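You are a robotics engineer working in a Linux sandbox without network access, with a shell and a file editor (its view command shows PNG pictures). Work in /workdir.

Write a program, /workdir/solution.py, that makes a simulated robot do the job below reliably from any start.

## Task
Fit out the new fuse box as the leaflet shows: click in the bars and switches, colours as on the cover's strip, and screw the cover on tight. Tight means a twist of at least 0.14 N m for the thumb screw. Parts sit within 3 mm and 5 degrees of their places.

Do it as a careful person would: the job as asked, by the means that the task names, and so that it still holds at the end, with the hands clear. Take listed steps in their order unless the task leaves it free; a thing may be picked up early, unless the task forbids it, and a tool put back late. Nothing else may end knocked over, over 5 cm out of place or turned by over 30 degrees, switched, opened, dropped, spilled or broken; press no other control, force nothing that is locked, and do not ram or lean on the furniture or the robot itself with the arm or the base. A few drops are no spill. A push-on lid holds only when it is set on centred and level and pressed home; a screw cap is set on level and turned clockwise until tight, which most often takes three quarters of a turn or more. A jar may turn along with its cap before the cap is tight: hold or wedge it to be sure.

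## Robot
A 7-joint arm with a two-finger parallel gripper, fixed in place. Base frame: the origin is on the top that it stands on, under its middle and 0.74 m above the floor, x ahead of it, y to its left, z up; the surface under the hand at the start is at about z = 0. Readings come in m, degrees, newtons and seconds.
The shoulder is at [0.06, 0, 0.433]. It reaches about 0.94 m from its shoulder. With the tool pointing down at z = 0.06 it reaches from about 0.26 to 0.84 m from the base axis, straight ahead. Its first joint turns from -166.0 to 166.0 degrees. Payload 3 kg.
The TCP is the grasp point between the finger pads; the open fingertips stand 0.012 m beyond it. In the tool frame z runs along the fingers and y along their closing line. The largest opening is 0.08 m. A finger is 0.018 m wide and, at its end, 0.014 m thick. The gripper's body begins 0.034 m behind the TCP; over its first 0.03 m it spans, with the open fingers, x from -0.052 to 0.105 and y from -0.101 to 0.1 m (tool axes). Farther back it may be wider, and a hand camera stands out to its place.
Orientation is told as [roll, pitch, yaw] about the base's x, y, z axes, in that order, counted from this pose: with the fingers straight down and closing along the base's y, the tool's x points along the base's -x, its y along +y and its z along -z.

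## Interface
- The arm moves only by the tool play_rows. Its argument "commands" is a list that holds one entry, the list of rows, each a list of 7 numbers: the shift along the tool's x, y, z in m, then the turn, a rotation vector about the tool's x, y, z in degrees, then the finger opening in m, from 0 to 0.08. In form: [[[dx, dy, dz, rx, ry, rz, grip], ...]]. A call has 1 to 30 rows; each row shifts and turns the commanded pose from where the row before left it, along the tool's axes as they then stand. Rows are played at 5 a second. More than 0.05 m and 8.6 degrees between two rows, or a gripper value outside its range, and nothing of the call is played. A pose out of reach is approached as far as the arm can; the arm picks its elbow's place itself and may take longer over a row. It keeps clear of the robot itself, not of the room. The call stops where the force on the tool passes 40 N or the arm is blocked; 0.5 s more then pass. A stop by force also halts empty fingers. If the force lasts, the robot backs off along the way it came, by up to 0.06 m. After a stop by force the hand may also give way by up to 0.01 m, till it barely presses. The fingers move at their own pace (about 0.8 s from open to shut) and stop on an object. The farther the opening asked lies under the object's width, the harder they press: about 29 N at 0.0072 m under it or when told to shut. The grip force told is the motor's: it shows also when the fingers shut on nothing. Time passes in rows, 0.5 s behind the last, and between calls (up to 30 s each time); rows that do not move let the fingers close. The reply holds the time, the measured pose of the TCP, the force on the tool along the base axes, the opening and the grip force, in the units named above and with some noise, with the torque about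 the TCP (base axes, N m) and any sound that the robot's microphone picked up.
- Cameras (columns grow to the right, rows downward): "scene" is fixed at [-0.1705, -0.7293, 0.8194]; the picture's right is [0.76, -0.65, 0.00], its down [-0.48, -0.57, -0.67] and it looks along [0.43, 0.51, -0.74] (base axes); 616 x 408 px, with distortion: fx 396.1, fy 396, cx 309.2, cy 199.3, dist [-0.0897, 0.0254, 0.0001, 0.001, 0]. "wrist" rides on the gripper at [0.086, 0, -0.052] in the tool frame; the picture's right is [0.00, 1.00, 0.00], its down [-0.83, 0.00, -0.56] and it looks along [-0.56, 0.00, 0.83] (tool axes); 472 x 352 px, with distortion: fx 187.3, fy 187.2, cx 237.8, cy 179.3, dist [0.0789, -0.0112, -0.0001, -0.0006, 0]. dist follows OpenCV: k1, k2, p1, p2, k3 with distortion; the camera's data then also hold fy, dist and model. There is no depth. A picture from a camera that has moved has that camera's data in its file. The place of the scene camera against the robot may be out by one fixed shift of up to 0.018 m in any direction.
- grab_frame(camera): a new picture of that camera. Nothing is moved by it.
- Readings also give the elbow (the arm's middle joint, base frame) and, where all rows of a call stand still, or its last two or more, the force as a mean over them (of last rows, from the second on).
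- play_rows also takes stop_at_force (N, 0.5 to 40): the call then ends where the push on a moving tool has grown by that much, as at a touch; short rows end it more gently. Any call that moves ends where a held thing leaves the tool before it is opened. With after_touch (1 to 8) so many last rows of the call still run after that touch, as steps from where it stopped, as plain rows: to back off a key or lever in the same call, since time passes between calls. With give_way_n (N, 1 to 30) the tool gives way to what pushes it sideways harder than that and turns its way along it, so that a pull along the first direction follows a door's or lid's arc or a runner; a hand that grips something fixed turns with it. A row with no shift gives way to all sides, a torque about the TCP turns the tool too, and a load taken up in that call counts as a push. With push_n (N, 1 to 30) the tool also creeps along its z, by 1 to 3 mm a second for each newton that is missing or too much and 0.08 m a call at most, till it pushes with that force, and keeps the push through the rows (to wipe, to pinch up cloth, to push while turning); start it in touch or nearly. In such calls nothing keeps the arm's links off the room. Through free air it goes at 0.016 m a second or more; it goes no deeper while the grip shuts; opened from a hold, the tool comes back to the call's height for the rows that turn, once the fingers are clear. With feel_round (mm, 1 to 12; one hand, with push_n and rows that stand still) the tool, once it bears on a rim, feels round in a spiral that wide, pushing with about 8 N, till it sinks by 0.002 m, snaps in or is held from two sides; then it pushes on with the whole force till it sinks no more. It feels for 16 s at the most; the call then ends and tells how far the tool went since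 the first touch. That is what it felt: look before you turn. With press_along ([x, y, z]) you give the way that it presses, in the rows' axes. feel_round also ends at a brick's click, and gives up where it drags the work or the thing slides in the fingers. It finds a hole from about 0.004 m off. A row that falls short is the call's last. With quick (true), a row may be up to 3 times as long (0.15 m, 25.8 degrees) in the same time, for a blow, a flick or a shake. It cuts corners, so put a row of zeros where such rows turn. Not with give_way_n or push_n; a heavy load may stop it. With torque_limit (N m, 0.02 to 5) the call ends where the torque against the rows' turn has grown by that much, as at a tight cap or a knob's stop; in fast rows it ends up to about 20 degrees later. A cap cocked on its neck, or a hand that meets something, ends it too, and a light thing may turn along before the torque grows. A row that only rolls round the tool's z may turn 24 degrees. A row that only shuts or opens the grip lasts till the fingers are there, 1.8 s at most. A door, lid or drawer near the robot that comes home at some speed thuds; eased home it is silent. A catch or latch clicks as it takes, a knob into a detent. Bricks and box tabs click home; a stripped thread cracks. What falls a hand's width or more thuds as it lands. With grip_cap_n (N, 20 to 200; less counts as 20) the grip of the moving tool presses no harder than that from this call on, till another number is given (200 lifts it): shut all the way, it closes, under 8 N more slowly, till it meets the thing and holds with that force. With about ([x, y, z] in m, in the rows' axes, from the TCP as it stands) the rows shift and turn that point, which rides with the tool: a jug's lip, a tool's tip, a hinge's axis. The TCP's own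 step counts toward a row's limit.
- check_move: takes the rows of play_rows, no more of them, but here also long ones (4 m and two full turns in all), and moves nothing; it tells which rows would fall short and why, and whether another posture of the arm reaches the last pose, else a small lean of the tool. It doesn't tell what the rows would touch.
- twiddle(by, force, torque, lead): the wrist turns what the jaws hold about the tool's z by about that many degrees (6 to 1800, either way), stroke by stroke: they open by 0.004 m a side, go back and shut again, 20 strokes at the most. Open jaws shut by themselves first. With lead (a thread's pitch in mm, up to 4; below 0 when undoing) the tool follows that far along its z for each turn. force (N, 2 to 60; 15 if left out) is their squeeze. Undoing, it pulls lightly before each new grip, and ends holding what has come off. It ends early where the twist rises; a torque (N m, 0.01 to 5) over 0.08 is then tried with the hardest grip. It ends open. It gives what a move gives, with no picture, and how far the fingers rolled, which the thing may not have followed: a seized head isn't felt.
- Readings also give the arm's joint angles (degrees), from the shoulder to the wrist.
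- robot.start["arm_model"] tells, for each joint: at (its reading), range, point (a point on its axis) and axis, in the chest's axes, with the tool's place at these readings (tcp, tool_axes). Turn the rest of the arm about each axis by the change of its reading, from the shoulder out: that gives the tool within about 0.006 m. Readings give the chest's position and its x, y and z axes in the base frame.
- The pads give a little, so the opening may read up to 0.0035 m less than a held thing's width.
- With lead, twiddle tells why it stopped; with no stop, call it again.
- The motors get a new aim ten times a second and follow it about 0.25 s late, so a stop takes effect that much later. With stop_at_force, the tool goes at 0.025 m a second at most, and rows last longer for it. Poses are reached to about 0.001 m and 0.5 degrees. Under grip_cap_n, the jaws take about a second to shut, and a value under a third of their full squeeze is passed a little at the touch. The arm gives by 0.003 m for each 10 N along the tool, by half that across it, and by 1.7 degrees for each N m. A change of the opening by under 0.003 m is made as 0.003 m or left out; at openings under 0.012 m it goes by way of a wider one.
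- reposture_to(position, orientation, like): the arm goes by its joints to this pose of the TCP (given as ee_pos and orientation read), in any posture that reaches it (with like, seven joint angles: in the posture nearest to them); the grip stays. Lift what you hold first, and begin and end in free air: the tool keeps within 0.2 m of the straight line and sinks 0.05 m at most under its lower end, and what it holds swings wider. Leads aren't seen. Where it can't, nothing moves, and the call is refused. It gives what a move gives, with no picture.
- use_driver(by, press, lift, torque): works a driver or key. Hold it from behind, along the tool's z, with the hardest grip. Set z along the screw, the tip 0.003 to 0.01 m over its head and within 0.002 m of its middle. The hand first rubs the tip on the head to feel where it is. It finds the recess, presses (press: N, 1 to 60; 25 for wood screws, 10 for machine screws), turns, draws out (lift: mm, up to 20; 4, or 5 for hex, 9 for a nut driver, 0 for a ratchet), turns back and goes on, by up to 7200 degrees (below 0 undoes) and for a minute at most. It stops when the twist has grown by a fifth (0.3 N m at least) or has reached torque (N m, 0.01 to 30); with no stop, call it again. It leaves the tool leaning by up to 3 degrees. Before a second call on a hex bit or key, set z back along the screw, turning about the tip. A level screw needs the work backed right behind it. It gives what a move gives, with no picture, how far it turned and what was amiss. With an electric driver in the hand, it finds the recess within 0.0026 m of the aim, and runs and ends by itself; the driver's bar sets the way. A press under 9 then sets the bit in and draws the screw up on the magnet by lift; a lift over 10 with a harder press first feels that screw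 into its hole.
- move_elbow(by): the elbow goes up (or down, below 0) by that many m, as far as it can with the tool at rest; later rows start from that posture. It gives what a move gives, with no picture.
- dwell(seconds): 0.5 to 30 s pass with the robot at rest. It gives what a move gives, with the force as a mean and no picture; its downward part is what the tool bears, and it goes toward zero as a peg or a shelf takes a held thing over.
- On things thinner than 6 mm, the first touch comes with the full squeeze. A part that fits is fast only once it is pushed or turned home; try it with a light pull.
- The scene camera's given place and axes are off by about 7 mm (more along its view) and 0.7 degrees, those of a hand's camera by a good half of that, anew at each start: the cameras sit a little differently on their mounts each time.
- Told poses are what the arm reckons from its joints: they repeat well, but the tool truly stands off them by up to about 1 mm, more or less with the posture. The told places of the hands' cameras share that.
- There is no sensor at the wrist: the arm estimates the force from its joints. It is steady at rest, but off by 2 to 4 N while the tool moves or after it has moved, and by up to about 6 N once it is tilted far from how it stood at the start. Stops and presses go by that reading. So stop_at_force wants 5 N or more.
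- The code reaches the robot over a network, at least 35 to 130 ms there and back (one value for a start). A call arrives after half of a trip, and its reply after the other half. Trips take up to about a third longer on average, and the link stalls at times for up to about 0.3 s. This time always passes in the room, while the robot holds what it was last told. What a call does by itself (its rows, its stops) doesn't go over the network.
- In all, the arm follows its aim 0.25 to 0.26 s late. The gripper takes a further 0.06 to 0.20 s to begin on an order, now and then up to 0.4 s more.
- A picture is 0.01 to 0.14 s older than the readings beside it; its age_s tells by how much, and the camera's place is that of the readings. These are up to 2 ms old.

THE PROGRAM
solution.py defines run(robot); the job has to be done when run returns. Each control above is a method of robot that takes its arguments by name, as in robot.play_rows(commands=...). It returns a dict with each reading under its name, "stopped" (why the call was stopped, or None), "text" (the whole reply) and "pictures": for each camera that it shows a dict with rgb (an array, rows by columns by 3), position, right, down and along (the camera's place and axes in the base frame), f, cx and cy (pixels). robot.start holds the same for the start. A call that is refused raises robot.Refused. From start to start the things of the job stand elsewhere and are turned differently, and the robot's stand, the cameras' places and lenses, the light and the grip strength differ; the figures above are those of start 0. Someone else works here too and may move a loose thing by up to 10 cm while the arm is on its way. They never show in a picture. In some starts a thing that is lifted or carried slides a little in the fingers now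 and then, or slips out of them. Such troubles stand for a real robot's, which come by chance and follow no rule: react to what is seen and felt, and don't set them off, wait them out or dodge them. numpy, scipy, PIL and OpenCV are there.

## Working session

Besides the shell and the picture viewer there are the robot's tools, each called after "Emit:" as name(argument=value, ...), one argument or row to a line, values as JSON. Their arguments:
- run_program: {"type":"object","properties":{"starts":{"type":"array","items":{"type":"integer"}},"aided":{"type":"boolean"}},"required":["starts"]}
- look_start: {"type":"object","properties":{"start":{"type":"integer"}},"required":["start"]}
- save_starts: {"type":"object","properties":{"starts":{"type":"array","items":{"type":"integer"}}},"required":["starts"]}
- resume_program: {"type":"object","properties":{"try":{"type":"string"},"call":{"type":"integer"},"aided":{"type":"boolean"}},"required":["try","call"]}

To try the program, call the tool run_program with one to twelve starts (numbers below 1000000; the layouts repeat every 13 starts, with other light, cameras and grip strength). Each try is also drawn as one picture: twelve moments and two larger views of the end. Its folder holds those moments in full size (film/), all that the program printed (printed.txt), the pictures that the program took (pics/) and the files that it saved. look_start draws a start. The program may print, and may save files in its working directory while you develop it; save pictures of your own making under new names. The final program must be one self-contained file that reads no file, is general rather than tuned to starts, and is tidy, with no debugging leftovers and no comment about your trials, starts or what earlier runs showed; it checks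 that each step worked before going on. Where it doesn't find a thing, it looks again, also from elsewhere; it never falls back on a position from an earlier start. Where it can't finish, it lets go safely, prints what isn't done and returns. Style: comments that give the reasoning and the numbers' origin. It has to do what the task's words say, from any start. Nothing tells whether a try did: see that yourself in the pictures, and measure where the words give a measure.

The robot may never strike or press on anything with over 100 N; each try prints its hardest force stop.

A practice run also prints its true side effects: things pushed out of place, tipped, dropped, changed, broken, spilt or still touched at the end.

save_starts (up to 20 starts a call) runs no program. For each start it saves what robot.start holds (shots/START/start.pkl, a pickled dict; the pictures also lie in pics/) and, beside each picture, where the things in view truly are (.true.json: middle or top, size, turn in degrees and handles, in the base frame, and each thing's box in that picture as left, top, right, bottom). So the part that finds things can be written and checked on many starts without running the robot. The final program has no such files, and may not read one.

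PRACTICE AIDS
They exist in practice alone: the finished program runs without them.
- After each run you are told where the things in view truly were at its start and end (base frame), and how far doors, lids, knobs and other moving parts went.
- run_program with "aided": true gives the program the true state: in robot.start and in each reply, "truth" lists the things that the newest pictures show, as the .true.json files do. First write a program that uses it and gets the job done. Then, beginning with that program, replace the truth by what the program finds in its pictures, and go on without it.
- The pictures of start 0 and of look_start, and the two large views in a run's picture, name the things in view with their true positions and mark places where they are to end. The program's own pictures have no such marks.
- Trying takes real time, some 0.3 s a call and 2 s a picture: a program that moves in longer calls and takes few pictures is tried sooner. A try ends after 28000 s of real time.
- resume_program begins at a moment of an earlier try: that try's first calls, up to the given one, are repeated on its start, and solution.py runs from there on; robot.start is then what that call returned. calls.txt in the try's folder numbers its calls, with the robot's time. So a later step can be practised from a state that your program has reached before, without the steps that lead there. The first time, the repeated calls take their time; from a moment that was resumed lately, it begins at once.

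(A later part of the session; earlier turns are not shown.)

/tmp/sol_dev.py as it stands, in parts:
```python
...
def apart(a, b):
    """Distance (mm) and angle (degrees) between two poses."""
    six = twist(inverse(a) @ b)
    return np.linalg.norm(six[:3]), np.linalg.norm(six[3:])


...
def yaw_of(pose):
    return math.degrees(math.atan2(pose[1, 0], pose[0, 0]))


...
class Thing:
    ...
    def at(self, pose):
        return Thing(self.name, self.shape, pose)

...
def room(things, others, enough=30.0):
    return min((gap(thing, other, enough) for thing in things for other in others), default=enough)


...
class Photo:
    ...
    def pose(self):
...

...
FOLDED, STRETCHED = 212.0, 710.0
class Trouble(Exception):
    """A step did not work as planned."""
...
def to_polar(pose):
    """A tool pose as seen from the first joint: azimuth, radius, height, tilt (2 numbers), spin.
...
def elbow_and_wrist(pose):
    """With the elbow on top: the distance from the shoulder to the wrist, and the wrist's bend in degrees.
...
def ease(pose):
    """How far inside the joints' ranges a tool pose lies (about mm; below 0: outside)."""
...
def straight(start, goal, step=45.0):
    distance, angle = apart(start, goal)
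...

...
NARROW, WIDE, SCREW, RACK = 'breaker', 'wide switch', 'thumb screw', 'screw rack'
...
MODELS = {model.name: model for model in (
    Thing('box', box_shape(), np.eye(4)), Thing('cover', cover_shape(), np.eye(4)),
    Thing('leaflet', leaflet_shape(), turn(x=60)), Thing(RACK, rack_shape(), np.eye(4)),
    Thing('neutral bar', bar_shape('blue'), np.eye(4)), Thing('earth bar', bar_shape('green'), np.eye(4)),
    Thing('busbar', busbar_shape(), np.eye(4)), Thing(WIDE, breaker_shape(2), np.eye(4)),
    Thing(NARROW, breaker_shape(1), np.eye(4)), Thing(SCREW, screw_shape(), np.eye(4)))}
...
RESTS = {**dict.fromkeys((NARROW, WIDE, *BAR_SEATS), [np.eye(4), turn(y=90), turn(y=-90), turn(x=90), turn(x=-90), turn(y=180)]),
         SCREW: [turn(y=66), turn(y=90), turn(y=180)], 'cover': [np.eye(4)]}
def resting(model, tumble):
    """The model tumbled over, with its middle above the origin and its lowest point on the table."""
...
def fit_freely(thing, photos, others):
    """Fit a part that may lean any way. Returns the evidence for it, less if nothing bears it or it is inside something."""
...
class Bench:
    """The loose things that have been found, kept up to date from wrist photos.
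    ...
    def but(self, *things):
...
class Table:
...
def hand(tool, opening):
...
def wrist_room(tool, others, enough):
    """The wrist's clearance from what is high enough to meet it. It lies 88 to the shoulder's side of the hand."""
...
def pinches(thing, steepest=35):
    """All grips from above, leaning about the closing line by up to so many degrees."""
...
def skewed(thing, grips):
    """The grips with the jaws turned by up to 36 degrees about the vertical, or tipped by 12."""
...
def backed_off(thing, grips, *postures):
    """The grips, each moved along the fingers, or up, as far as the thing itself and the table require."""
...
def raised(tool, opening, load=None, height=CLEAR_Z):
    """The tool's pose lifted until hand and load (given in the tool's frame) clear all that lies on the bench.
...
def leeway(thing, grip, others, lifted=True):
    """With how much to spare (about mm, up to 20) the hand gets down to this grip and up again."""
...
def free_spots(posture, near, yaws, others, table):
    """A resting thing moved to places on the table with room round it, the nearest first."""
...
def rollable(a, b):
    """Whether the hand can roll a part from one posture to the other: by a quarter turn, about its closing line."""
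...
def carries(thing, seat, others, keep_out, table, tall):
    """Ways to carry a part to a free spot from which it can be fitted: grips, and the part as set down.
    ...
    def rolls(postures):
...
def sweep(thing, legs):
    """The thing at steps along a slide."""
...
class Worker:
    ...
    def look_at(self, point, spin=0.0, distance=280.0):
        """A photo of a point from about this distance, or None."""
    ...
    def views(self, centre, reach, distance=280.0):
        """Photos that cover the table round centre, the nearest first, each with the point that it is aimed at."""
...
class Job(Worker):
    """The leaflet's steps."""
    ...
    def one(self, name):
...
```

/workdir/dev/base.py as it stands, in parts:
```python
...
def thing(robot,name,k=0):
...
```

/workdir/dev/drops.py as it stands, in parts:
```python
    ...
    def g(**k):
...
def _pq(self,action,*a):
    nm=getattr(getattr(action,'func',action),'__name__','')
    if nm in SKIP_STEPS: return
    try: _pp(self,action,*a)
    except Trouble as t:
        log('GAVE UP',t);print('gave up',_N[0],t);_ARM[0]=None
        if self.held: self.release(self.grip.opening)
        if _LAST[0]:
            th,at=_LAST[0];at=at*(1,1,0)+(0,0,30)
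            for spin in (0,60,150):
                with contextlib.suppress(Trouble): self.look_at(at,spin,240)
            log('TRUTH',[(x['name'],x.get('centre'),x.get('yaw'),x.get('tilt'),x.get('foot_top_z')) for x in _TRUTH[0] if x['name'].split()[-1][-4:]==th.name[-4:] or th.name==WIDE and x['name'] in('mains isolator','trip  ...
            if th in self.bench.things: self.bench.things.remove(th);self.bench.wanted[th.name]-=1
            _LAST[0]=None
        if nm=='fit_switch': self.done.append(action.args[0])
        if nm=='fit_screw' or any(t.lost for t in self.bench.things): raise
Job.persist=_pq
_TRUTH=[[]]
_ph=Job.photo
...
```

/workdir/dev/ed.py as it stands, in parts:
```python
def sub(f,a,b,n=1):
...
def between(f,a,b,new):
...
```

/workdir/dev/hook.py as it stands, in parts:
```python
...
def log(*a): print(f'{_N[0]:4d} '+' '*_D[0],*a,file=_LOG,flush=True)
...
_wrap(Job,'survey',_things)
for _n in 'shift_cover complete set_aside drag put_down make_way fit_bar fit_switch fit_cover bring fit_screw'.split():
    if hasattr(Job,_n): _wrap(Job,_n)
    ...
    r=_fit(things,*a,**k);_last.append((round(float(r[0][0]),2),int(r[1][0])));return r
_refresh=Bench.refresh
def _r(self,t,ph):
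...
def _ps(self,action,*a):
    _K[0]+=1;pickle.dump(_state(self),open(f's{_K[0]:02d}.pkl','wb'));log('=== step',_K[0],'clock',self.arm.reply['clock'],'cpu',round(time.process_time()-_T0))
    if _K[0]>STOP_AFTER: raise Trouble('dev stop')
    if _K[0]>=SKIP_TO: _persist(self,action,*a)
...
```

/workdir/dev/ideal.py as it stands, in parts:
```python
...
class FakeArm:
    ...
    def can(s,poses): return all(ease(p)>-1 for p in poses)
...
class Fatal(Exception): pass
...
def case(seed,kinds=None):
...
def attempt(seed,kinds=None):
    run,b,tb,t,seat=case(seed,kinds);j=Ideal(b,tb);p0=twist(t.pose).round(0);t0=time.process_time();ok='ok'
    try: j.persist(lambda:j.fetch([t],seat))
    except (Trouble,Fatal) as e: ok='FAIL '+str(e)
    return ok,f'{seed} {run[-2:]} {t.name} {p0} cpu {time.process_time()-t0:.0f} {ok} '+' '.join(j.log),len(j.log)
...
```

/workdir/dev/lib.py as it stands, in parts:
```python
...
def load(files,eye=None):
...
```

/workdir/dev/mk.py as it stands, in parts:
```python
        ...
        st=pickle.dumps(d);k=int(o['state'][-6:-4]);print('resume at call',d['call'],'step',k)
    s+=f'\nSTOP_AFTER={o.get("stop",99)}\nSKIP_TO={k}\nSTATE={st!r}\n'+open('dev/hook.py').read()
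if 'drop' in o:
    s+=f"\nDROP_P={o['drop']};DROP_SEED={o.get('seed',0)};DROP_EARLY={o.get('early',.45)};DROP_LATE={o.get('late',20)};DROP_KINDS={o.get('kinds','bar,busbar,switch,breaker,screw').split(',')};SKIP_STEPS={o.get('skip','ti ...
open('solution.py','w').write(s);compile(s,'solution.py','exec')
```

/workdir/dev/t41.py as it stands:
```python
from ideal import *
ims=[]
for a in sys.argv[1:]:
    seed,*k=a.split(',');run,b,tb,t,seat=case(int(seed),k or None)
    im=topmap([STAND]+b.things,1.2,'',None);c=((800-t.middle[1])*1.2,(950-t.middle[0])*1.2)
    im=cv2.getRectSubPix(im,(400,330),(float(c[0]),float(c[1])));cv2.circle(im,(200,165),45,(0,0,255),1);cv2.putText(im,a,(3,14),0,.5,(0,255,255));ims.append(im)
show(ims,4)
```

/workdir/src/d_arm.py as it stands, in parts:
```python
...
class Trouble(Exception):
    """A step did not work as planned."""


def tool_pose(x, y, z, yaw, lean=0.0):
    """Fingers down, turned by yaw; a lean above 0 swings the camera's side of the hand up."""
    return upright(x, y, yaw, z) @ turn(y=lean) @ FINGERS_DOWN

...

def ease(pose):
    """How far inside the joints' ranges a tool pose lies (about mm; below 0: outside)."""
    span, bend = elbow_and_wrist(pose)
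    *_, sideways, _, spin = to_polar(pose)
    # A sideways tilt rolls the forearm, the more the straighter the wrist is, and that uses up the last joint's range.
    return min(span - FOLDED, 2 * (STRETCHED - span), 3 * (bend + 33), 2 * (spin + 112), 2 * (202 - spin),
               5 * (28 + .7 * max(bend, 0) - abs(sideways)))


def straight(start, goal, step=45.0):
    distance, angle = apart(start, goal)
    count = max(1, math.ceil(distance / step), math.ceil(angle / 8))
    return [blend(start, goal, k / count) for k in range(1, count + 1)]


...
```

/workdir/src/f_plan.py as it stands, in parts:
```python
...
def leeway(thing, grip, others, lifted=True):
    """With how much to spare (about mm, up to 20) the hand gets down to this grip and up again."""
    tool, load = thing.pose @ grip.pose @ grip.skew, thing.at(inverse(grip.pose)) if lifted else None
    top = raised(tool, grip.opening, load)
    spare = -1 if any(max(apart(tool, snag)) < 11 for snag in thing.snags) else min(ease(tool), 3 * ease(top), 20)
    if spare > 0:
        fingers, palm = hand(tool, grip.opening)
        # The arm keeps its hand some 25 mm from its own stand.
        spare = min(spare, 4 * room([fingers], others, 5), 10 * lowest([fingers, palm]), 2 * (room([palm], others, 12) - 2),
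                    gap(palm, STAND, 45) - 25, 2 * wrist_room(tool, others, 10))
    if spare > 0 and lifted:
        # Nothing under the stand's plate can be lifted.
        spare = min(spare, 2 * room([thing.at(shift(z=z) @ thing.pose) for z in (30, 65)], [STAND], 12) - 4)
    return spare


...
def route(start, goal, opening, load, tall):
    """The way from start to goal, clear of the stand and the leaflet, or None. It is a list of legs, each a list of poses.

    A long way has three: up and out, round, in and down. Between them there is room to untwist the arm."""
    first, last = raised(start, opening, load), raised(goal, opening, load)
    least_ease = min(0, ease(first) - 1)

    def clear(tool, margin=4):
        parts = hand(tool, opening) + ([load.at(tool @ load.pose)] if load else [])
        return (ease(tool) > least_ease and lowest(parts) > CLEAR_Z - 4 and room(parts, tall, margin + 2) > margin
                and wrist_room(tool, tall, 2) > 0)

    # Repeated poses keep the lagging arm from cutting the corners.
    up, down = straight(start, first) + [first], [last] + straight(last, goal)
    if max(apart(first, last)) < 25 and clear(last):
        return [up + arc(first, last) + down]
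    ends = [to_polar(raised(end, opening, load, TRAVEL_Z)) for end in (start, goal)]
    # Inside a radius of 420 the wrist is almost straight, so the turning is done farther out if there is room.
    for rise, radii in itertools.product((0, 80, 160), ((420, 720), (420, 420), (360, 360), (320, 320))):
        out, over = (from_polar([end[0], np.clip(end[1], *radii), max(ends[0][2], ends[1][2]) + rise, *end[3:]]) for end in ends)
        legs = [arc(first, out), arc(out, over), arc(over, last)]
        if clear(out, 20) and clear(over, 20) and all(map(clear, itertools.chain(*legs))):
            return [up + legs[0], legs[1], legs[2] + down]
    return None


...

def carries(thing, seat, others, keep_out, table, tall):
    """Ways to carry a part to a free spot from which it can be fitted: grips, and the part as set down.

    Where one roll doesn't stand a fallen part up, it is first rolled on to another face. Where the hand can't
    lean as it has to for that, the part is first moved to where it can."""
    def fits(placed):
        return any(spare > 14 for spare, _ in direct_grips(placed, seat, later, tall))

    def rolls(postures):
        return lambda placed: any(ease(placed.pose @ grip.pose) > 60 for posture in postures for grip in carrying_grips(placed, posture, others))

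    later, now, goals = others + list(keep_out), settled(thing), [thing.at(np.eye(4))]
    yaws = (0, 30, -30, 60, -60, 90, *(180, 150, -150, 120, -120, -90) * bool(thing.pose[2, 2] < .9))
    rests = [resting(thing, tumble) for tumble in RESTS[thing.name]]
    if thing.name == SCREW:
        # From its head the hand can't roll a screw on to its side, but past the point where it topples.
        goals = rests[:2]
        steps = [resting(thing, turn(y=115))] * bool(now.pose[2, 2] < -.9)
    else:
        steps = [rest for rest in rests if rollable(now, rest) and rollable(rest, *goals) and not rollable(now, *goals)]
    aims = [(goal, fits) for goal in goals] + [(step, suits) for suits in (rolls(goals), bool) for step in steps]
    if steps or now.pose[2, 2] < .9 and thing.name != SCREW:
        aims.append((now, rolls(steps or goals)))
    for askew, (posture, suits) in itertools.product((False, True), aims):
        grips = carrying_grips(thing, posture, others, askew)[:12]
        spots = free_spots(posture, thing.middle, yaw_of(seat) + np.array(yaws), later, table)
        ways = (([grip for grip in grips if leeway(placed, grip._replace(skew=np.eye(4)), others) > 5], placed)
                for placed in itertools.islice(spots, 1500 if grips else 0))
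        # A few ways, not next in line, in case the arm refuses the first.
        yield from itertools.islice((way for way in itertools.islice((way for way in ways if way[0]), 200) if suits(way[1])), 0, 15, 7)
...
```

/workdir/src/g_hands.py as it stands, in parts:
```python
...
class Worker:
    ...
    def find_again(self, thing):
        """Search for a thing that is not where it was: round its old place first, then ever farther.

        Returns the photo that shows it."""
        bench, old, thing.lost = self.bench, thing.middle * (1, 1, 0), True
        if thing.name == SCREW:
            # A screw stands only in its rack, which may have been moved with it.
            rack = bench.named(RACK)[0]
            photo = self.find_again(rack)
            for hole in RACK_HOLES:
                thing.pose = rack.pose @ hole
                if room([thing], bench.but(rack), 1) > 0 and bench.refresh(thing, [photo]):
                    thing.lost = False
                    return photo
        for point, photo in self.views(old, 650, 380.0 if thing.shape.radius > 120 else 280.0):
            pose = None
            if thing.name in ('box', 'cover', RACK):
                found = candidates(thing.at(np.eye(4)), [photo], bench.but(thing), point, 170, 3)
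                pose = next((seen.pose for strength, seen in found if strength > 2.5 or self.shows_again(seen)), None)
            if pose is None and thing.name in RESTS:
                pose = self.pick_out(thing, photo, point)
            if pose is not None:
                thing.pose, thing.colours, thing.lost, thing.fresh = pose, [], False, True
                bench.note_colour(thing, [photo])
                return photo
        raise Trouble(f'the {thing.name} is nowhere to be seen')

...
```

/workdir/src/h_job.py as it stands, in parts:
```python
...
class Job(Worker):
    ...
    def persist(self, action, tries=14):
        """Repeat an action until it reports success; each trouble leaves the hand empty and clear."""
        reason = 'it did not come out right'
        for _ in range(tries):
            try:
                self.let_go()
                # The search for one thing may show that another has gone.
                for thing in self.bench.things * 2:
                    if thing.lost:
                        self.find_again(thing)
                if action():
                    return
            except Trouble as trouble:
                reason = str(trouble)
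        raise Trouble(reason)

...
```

```bash
cd /workdir; export OMP_NUM_THREADS=1; cat > dev/e_.py <<'E'
from ed import *
between('f','def carrying_grips(','def rollable(','''def lean_of(grip, *postures):
    """-1 for a hand that points straight down in all these postures of the thing, 0 if it is level in one."""
    return max((one.pose @ grip.pose)[2, 2] for one in postures)


def rolling_grips(thing, posture, askew=False):
    """Grips that hold a part both as it lies and in this posture, were nothing else about."""
    grips = [grip for grip in pinches(thing, 52) if lean_of(grip, thing, posture) < -.6]
    return list(backed_off(thing, skewed(thing, grips) if askew else grips, posture))


def carrying_grips(thing, posture, others, askew):
    """Those of them that have room where the part lies, the best first."""
    def awkwardness(spare, grip):
        # A part held far from its middle tends to swing.
        return (40 * lean_of(grip, thing, posture) - spare + np.linalg.norm(grip.pose[:3, 3] - thing.shape.middle) / 5
                + apart(grip.skew, np.eye(4))[1] / 3)

    rated = [(leeway(thing, grip, others), grip) for grip in rolling_grips(thing, posture, askew)]
    return [grip for spare, grip in sorted(rated, key=lambda pair: awkwardness(*pair)) if spare > 2]


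''')
between('f','    def rolls(postures):','    later, now','''    def rolls(posture, targets):
        grips = [grip for target in targets for grip in rolling_grips(posture, target)]
        return lambda placed: any(ease(placed.pose @ grip.pose) > 60 and leeway(placed, grip, others) > 12 for grip in grips)

''')
between('f','    aims = [(goal, fits)','def sweep(','''    aims = [(goal, fits) for goal in goals] + [(step, rolls(step, goals)) for step in steps] + [(step, bool) for step in steps]
    if steps or now.pose[2, 2] < .9 and thing.name != SCREW:
        aims.append((now, rolls(now, steps or goals)))
    for askew, (posture, suits) in itertools.product((False, True), aims):
        grips = carrying_grips(thing, posture, others, askew)[:12]
        spots = free_spots(posture, thing.middle, yaw_of(seat) + np.array(yaws), later, table)
        ways = (([grip for grip in grips if leeway(placed, grip._replace(skew=np.eye(4)), others) > 5], placed)
                for placed in itertools.islice(spots, 3000 if grips else 0) if suits(placed))
        # A few ways, not next in line, in case the arm refuses the first.
        yield from itertools.islice((way for way in ways if way[0]), 0, 15, 7)


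''')
E
(cd dev; python e_.py); (timeout 570 python dev/ideal.py 200 90 bar busbar wide narrow > /tmp/i1.txt 2>&1 &  timeout 570 python dev/ideal.py 110 90 bar busbar wide narrow > /tmp/i2.txt 2>&1; wait); cut -c1-230 /tmp/i1.txt /tmp/i2.txt
```

```text
233 28 neutral bar [905. 219.   6. -75. -59.  59.] cpu 5 FAIL stuck lost lost
239 46 neutral bar [469. 218.   6.  82.  43.  43.] cpu 9 FAIL stuck lost lost
265 44 busbar [ 442. -163.    6.  -80.  -49.   49.] cpu 160 FAIL the busbar is not as it seemed busb>[420.  54.   6. -67.  73. -73.] noput busb>[420.  54.   6. -67.  73. -73.] noput busb>[420.  54.   6. -67.  73. -73.] noput busb>
266 35 neutral bar [462. 260.   6.  59. -84. -84.] cpu 41 FAIL stuck lost lost
273 28 neutral bar [897. 220.  29.  78. 162.  -0.] cpu 12 FAIL stuck lost lost
278 36 wide switch [ 189. -263.   18.  -20.  -88.  -20.] cpu 12 FAIL stuck lost lost
failed 6 of 90
117 28 breaker [ 333. -160.    9.  -51.   79.   51.] cpu 4 ok brea>[ 397.   41.    0.   -0.   -0. -140.] brea>[ 481.  -39.    0.   -0.   -0. -110.] brea>[ 374. -179.    9.   11.   89.  -11.] brea>[ 407. -158.    0.    0.    0.  16
132 47 neutral bar [489. 202.   6.  75. -59. -59.] cpu 10 FAIL stuck lost lost
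136 48 earth bar [477. 175.   6.   0. 127. 127.] cpu 47 FAIL stuck lost lost
150 36 earth bar [325. 318.   6.  58.  85.  85.] cpu 37 FAIL stuck lost lost
156 48 neutral bar [434. 397.   6.  74.  61.  61.] cpu 36 FAIL stuck lost lost
184 34 neutral bar [485. 276.   6.  77.  56.  56.] cpu 31 FAIL stuck lost lost
197 48 breaker [ 475. -105.   70.   -4.  180.    0.] cpu 41 FAIL stuck lost lost
failed 6 of 90
```

```bash
cd /workdir; export OMP_NUM_THREADS=1; cat > dev/t47.py <<'E'
from ideal import *
for nm in ('earth bar','busbar',NARROW,WIDE):
    m=MODELS[nm];R=[resting(m,t) for t in RESTS[nm]];print(nm,[r.pose[2,:3].round() for r in R])
    for a in R: print('  ',[(len(rolling_grips(a,b)),int(rollable(a,b))) for b in R])
for s in (239,266,150,278):
    run,b,tb,t,seat=case(s,['bar','busbar','wide','narrow']);oth=b.but(t)
    print(s,[(len(carrying_grips(t,resting(t,r),oth,False)),len(carrying_grips(t,resting(t,r),oth,True))) for r in RESTS[t.name]],t.pose[2,:3])
E
timeout 500 python dev/t47.py; cd dev;K=bar,busbar,wide,narrow; python t41.py 239,$K 266,$K 132,$K 136,$K 150,$K 156,$K 184,$K 197,$K 278,$K 265,$K
```

```text
earth bar [array([0., 0., 1.]), array([-1.,  0.,  0.]), array([1., 0., 0.]), array([0., 1., 0.]), array([ 0., -1.,  0.]), array([-0.,  0., -1.])]
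   [(134, 1), (5, 1), (5, 1), (0, 1), (0, 1), (0, 0)]
   [(5, 1), (172, 1), (0, 0), (0, 1), (0, 1), (5, 1)]
   [(5, 1), (0, 0), (172, 1), (0, 1), (0, 1), (5, 1)]
   [(0, 1), (4, 1), (4, 1), (117, 1), (0, 0), (0, 1)]
   [(0, 1), (4, 1), (4, 1), (0, 0), (117, 1), (0, 1)]
   [(0, 0), (5, 1), (5, 1), (0, 1), (0, 1), (106, 1)]
busbar [array([0., 0., 1.]), array([-1.,  0.,  0.]), array([1., 0., 0.]), array([0., 1., 0.]), array([ 0., -1.,  0.]), array([-0.,  0., -1.])]
   [(390, 1), (21, 1), (21, 1), (0, 0), (0, 0), (0, 0)]
   [(21, 1), (208, 1), (0, 0), (0, 1), (0, 1), (7, 1)]
   [(21, 1), (0, 0), (208, 1), (0, 1), (0, 1), (7, 1)]
   [(0, 0), (7, 1), (7, 1), (54, 1), (0, 0), (0, 0)]
   [(0, 0), (7, 1), (7, 1), (0, 0), (54, 1), (0, 0)]
   [(0, 0), (7, 1), (7, 1), (0, 0), (0, 0), (152, 1)]
breaker [array([0., 0., 1.]), array([-1.,  0.,  0.]), array([1., 0., 0.]), array([0., 1., 0.]), array([ 0., -1.,  0.]), array([-0.,  0., -1.])]
   [(174, 1), (3, 1), (3, 1), (12, 1), (12, 1), (0, 0)]
   [(3, 1), (54, 1), (0, 0), (3, 1), (0, 1), (0, 1)]
   [(3, 1), (0, 0), (54, 1), (3, 1), (0, 1), (0, 1)]
   [(12, 1), (3, 1), (3, 1), (130, 1), (0, 0), (5, 1)]
   [(12, 1), (0, 1), (0, 1), (0, 0), (99, 1), (9, 1)]
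   [(0, 0), (0, 1), (0, 1), (5, 1), (9, 1), (98, 1)]
wide switch [array([0., 0., 1.]), array([-1.,  0.,  0.]), array([1., 0., 0.]), array([0., 1., 0.]), array([ 0., -1.,  0.]), array([-0.,  0., -1.])]
   [(174, 1), (3, 1), (3, 1), (12, 1), (12, 1), (0, 0)]
   [(3, 1), (40, 1), (0, 0), (3, 1), (0, 1), (0, 1)]
   [(3, 1), (0, 0), (40, 1), (3, 1), (0, 1), (0, 1)]
   [(12, 1), (3, 1), (3, 1), (130, 1), (0, 0), (5, 1)]
   [(12, 1), (0, 1), (0, 1), (0, 0), (99, 1), (9, 1)]
   [(0, 0), (0, 1), (0, 1), (5, 1), (9, 1), (98, 1)]
239 [(0, 0), (0, 0), (0, 0), (0, 0), (0, 0), (0, 0)] [0. 1. 0.]
266 [(0, 0), (0, 0), (0, 0), (10, 25), (0, 0), (0, 0)] [0. 1. 0.]
150 [(0, 0), (0, 0), (4, 7), (20, 59), (0, 0), (0, 0)] [0. 1. 0.]
278 [(0, 0), (0, 0), (0, 0), (0, 0), (0, 0), (0, 0)] [1. 0. 0.]
```

View /workdir/v/a.png

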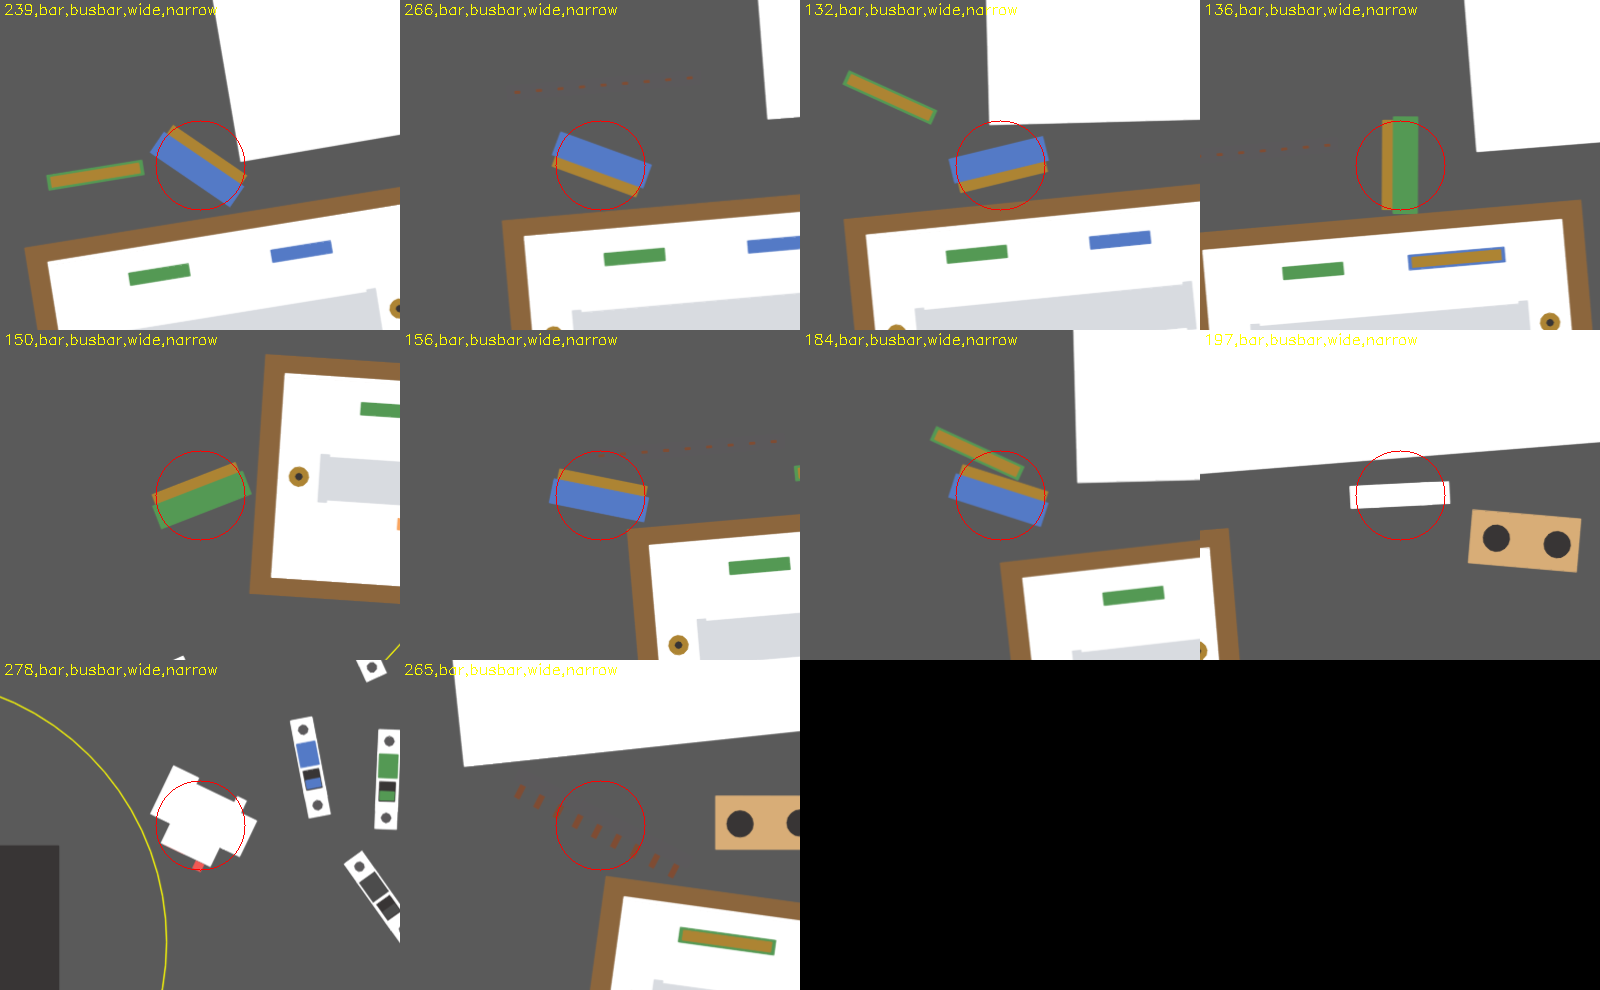

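```bash
cd /workdir; export OMP_NUM_THREADS=1; cat > dev/e_.py <<'E'
from ed import *
between('f','def rollable(','def carries(','')
sub('f','''    else:
        steps = [rest for rest in rests if rollable(now, rest) and rollable(rest, *goals) and not rollable(now, *goals)]
''','''    else:
        steps = [] if rolling_grips(now, *goals) else [rest for rest in rests if rolling_grips(now, rest) and rolling_grips(rest, *goals)]
''')
sub('f','''    Where one roll doesn't stand a fallen part up, it is first rolled on to another face. Where the hand can't
    lean as it has to for that, the part is first moved to where it can."""''','''    The hand can roll a fallen part by a quarter turn about its closing line. Where one roll doesn't stand it up, it is
    first rolled on to another face. Where the hand has no room to lean, the part is first moved to where it has."""''')
E
(cd dev; python e_.py); cat > dev/t47.py <<'E'
from ideal import *
import lib
K=['bar','busbar','wide','narrow']
for s in (266,136,150,156,184): print(attempt(s,K)[1][:250])
r0=lib.route
def r1(start,goal,opening,load,tall):
    L=r0(start,goal,opening,load,tall)
    if L is None:
        for T in (raised(start,opening,load),raised(goal,opening,load)):
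            parts=hand(T,opening)+([load.at(T@load.pose)] if load else [])
            print('  noroute',to_polar(T).round(),round(ease(T)),[round(room([p],tall),1) for p in parts],round(wrist_room(T,tall,20)))
        raise Fatal('x')
    return L
lib.route=r1
print(attempt(265,K)[1][:250])
E
timeout 570 python dev/t47.py
```

```text
266 35 neutral bar [462. 260.   6.  59. -84. -84.] cpu 4 ok neut>[463. 329.   6.  76. -58. -58.] neut>[315. 481.  40.  20.  88. -20.] neut>[329. 475.   0.   0.   0. -85.]
136 48 earth bar [477. 175.   6.   0. 127. 127.] cpu 5 ok eart>[403. 428.   6.  67.  73.  73.] eart>[ 253.  518.   40. -125.   -5. -125.] eart>[267. 519.   0.   0.   0. -25.]
150 36 earth bar [325. 318.   6.  58.  85.  85.] cpu 2 ok eart>[271. 461.  40. -93. -50. -93.] eart>[279. 474.   0.   0.   0. -34.]
156 48 neutral bar [434. 397.   6.  74.  61.  61.] cpu 2 ok neut>[461. 460.   6.  79. -52. -52.] neut>[ 461.  538.   40. -113.   25.  113.] neut>[448. 544.   0.   0.   0. -25.]
184 34 neutral bar [485. 276.   6.  77.  56.  56.] cpu 3 ok neut>[454. 334.   6.  74.  61.  61.] neut>[ 334.  420.   40. -124.   -7. -124.] neut>[348. 422.   0.   0.   0. -24.]
  noroute [ 18. 398. 132. -46.  20.  67.] 83 [30.0, 16.3, 30.0] 20
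  noroute [-15. 404. 268.  24. -32.  37.] 19 [30.0, 30.0, 30.0] 20
265 44 busbar [ 442. -163.    6.  -80.  -49.   49.] cpu 9 FAIL x busb>[420.  54.   6. -67.  73. -73.]
```

```bash
cd /workdir; export OMP_NUM_THREADS=1; cat > dev/e_.py <<'E'
from ed import *
between('d','def ease(','def straight(','''def reach_left(pose):
    """How far inside the joints' ranges a tool pose lies (about mm; below 0: outside)."""
    span, bend = elbow_and_wrist(pose)
    spin = to_polar(pose)[5]
    return min(span - FOLDED, 2 * (STRETCHED - span), 3 * (bend + 33), 2 * (spin + 112), 2 * (202 - spin))


def ease(pose):
    """The same for a pose to work in. A sideways tilt rolls the forearm, the more the straighter the wrist is."""
    return min(reach_left(pose), 5 * (28 + .7 * max(elbow_and_wrist(pose)[1], 0) - abs(to_polar(pose)[3])))


''')
sub('f','least_ease = min(0, ease(first) - 1)','least_reach = min(0, reach_left(first) - 1)')
sub('f','(ease(tool) > least_ease and','(reach_left(tool) > least_reach and')
sub('f','min(ease(tool), 3 * ease(top), 20)','min(ease(tool), 3 * reach_left(top), 20)')
sub('d','''    """A step did not work as planned."""
''','''    """A step did not work as planned."""


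class Stuck(Exception):
    """Trying again would not help."""
''')
sub('g','''        for point, photo in self.views(old, 650, 380.0 if thing.shape.radius > 120 else 280.0):
            pose = None
''','''        distance = 380.0 if thing.shape.radius > 120 else 280.0
        sides = ((old, photo) for spin in (90, 170) if (photo := self.look_at(old, spin, distance)))
        for point, photo in itertools.chain(self.views(old, 0, distance), sides, self.views(old, 650, distance), self.views(old, 300, .7 * distance)):
            pose = None
''')
sub('g',"        raise Trouble(f'the {thing.name} is nowhere to be seen')","        raise Stuck(f'the {thing.name} is nowhere to be seen')")
sub('h',"        raise Trouble(reason)","        raise Stuck(reason)")
sub('h',"    except Trouble as trouble:\n        print(","    except Stuck as trouble:\n        print(")
sub('dev/hook.py',"raise Trouble('dev stop')","raise Stuck('dev stop')")
sub('dev/hook.py',"        except Trouble as t:","        except (Trouble,Stuck) as t:")
sub('dev/hook.py',"'shift_cover complete","'pick_out nudge shift_cover complete")
sub('dev/drops.py',"    except Trouble as t:","    except Stuck as t:")
sub('dev/ideal.py',"except (Trouble,Fatal)","except (Trouble,Stuck,Fatal)")
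sub('dev/hook.py',"_refresh=Bench.refresh","""_pin=pin_down
def pin_down(g,ph,o):
    r=_pin(g,ph,o);log('pin',len(g),g[0].middle,'->',None if r is None else (g[0].at(r).middle,r[2,:3].round(2).tolist(),round(fit_freely(g[0].at(r),ph,o),1)),'cpu',round(time.process_time()-_T0));return r
_refresh=Bench.refresh""")
sub('dev/drops.py',"_TRUTH=[[]]","""_fa=Job.find_again
def _fa2(self,th):
    r=_fa(self,th)
    d=sorted((round(float(np.linalg.norm(np.array(x['centre'])*1000-th.middle))),x['name'],x.get('tilt')) for x in _TRUTH[0] if 'centre' in x)
    log('NEAREST TRUTH',d[:1]);return r
Job.find_again=_fa2
_TRUTH=[[]]""")
E
(cd dev; python e_.py); python dev/mk.py drop=.6 seed=1 early=.7 late=14
```

```text
(no output)
```

Emit:
run_program(
  starts=[43,46],
  aided=true,
)

```text
start 43: the program ran to its end; ended at 2412 s after 1071 calls; force stops 0; side effects: none; picture: runs/030_start43/film.png
truly, at the start (base frame, m): back box middle [0.267, -0.059, 0.038], turned -99.0 degrees; front cover middle [0.198, 0.318, 0.025], turned -72.0 degrees; busbar middle [0.438, 0.006, 0.012], turned -90.0 degrees; earth bar middle [0.487, 0.1, 0.015], turned -93.0 degrees; neutral bar middle [0.403, 0.257, 0.015], turned -105.0 degrees; mains isolator middle [0.211, -0.293, 0.035], turned -93.0 degrees; trip unit middle [0.34, -0.296, 0.035], turned -93.0 degrees; black circuit breaker middle [0.312, -0.403, 0.035], turned -85.0 degrees; blue circuit breaker middle [0.128, -0.351, 0.035], turned -85.0 degrees; blue circuit breaker middle [0.451, -0.485, 0.035], turned -111.0 degrees; black circuit breaker middle [0.316, -0.489, 0.035], turned -78.0 degrees; yellow circuit breaker middle [0.359, -0.352, 0.035], turned -80.0 degrees; blue circuit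 breaker middle [0.122, -0.503, 0.035], turned -73.0 degrees; orange circuit breaker middle [0.416, -0.43, 0.035], turned -90.0 degrees; green circuit breaker middle [0.137, -0.41, 0.035], turned -119.0 degrees; thumb screw middle [0.477, -0.153, 0.023], turned -95.0 degrees
truly, at the end (base frame, m): back box middle [0.371, 0.108, 0.038], turned -98.0 degrees; front cover middle [0.161, 0.432, 0.025], turned -71.0 degrees; busbar middle [0.34, 0.13, 0.03], turned 81.0 degrees; neutral bar middle [0.421, 0.039, 0.033], turned 81.0 degrees; mains isolator middle [0.357, 0.018, 0.066], turned -99.0 degrees; trip unit middle [0.363, 0.054, 0.066], turned -99.0 degrees; black circuit breaker middle [0.492, -0.006, 0.016], turned -6.0 degrees; blue circuit breaker middle [0.369, 0.099, 0.066], turned -98.0 degrees; blue circuit breaker middle [0.444, -0.541, 0.009], turned 79.0 degrees; black circuit breaker middle [0.367, 0.081, 0.066], turned -98.0 degrees; yellow circuit breaker middle [0.359, -0.352, 0.035], turned -80.0 degrees; blue circuit breaker middle [0.372, 0.116, 0.066], turned -98.0 degrees; orange circuit breaker middle [0.416, -0.43, 0.035], turned -90.0 degrees; green circuit breaker middle [0.137, -0.41, 0.035], turned -119.0 degrees; thumb screw middle [0.477, -0.153, 0.023], turned -95.0 degrees; thumb screw middle [0.472, -0.202, 0.023], turned -95.0 degrees
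gave up 573 there is no way to move the earth bar to a free spot
gave up 1050 there is no way to move the breaker to a free spot
Not done: the black switch and all after it, because there is no way to move the breaker to a free spot.

start 46: the program ran to its end; ended at 2992 s after 1535 calls; force stops 1, the hardest at 40 N; side effects: none; picture: runs/030_start46/film.png
truly, at the start (base frame, m): back box middle [0.248, -0.047, 0.038], turned -80.0 degrees; front cover middle [0.188, 0.345, 0.025], turned -76.0 degrees; busbar middle [0.456, -0.023, 0.012], turned -90.0 degrees; earth bar middle [0.352, 0.208, 0.015], turned -56.0 degrees; neutral bar middle [0.452, 0.174, 0.015], turned -95.0 degrees; mains isolator middle [0.23, -0.301, 0.035], turned -93.0 degrees; trip unit middle [0.342, -0.277, 0.035], turned -77.0 degrees; black circuit breaker middle [0.316, -0.392, 0.035], turned -83.0 degrees; blue circuit breaker middle [0.128, -0.258, 0.035], turned -91.0 degrees; blue circuit breaker middle [0.368, -0.528, 0.035], turned -111.0 degrees; black circuit breaker middle [0.187, -0.445, 0.035], turned -76.0 degrees; yellow circuit breaker middle [0.429, -0.366, 0.035], turned -76.0 degrees; blue circuit breaker middle [0.159, -0.52, 0.035], turned -115.0 degrees; orange circuit breaker middle [0.307, -0.45, 0.035], turned -100.0 degrees; green circuit breaker middle [0.103, -0.324, 0.035], turned -114.0 degrees; thumb screw middle [0.439, -0.228, 0.023], turned -97.0 degrees
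truly, at the end (base frame, m): back box middle [0.34, 0.171, 0.038], turned -81.0 degrees; front cover middle [0.34, 0.171, 0.071], turned -81.0 degrees; mains isolator middle [0.354, 0.082, 0.066], turned -81.0 degrees; trip unit middle [0.348, 0.118, 0.066], turned -81.0 degrees; black circuit breaker middle [0.344, 0.144, 0.066], turned -81.0 degrees; blue circuit breaker middle [0.341, 0.162, 0.066], turned -81.0 degrees; blue circuit breaker middle [0.338, 0.18, 0.066], turned -81.0 degrees; black circuit breaker middle [0.335, 0.197, 0.066], turned -81.0 degrees; yellow circuit breaker middle [0.333, 0.215, 0.066], turned -81.0 degrees; blue circuit breaker middle [0.33, 0.233, 0.066], turned -81.0 degrees; orange circuit breaker middle [0.327, 0.25, 0.066], turned -81.0 degrees; green circuit breaker middle [0.324, 0.268, 0.066], turned -81.0 degrees; thumb screw middle [0.361, 0.039, 0.08], turned -33.0 degrees; leaflet middle [0.613, -0.016, 0.133], turned -80.0 degrees; screw rack middle [0.435, -0.253, 0.011], turned -97.0 degrees
```

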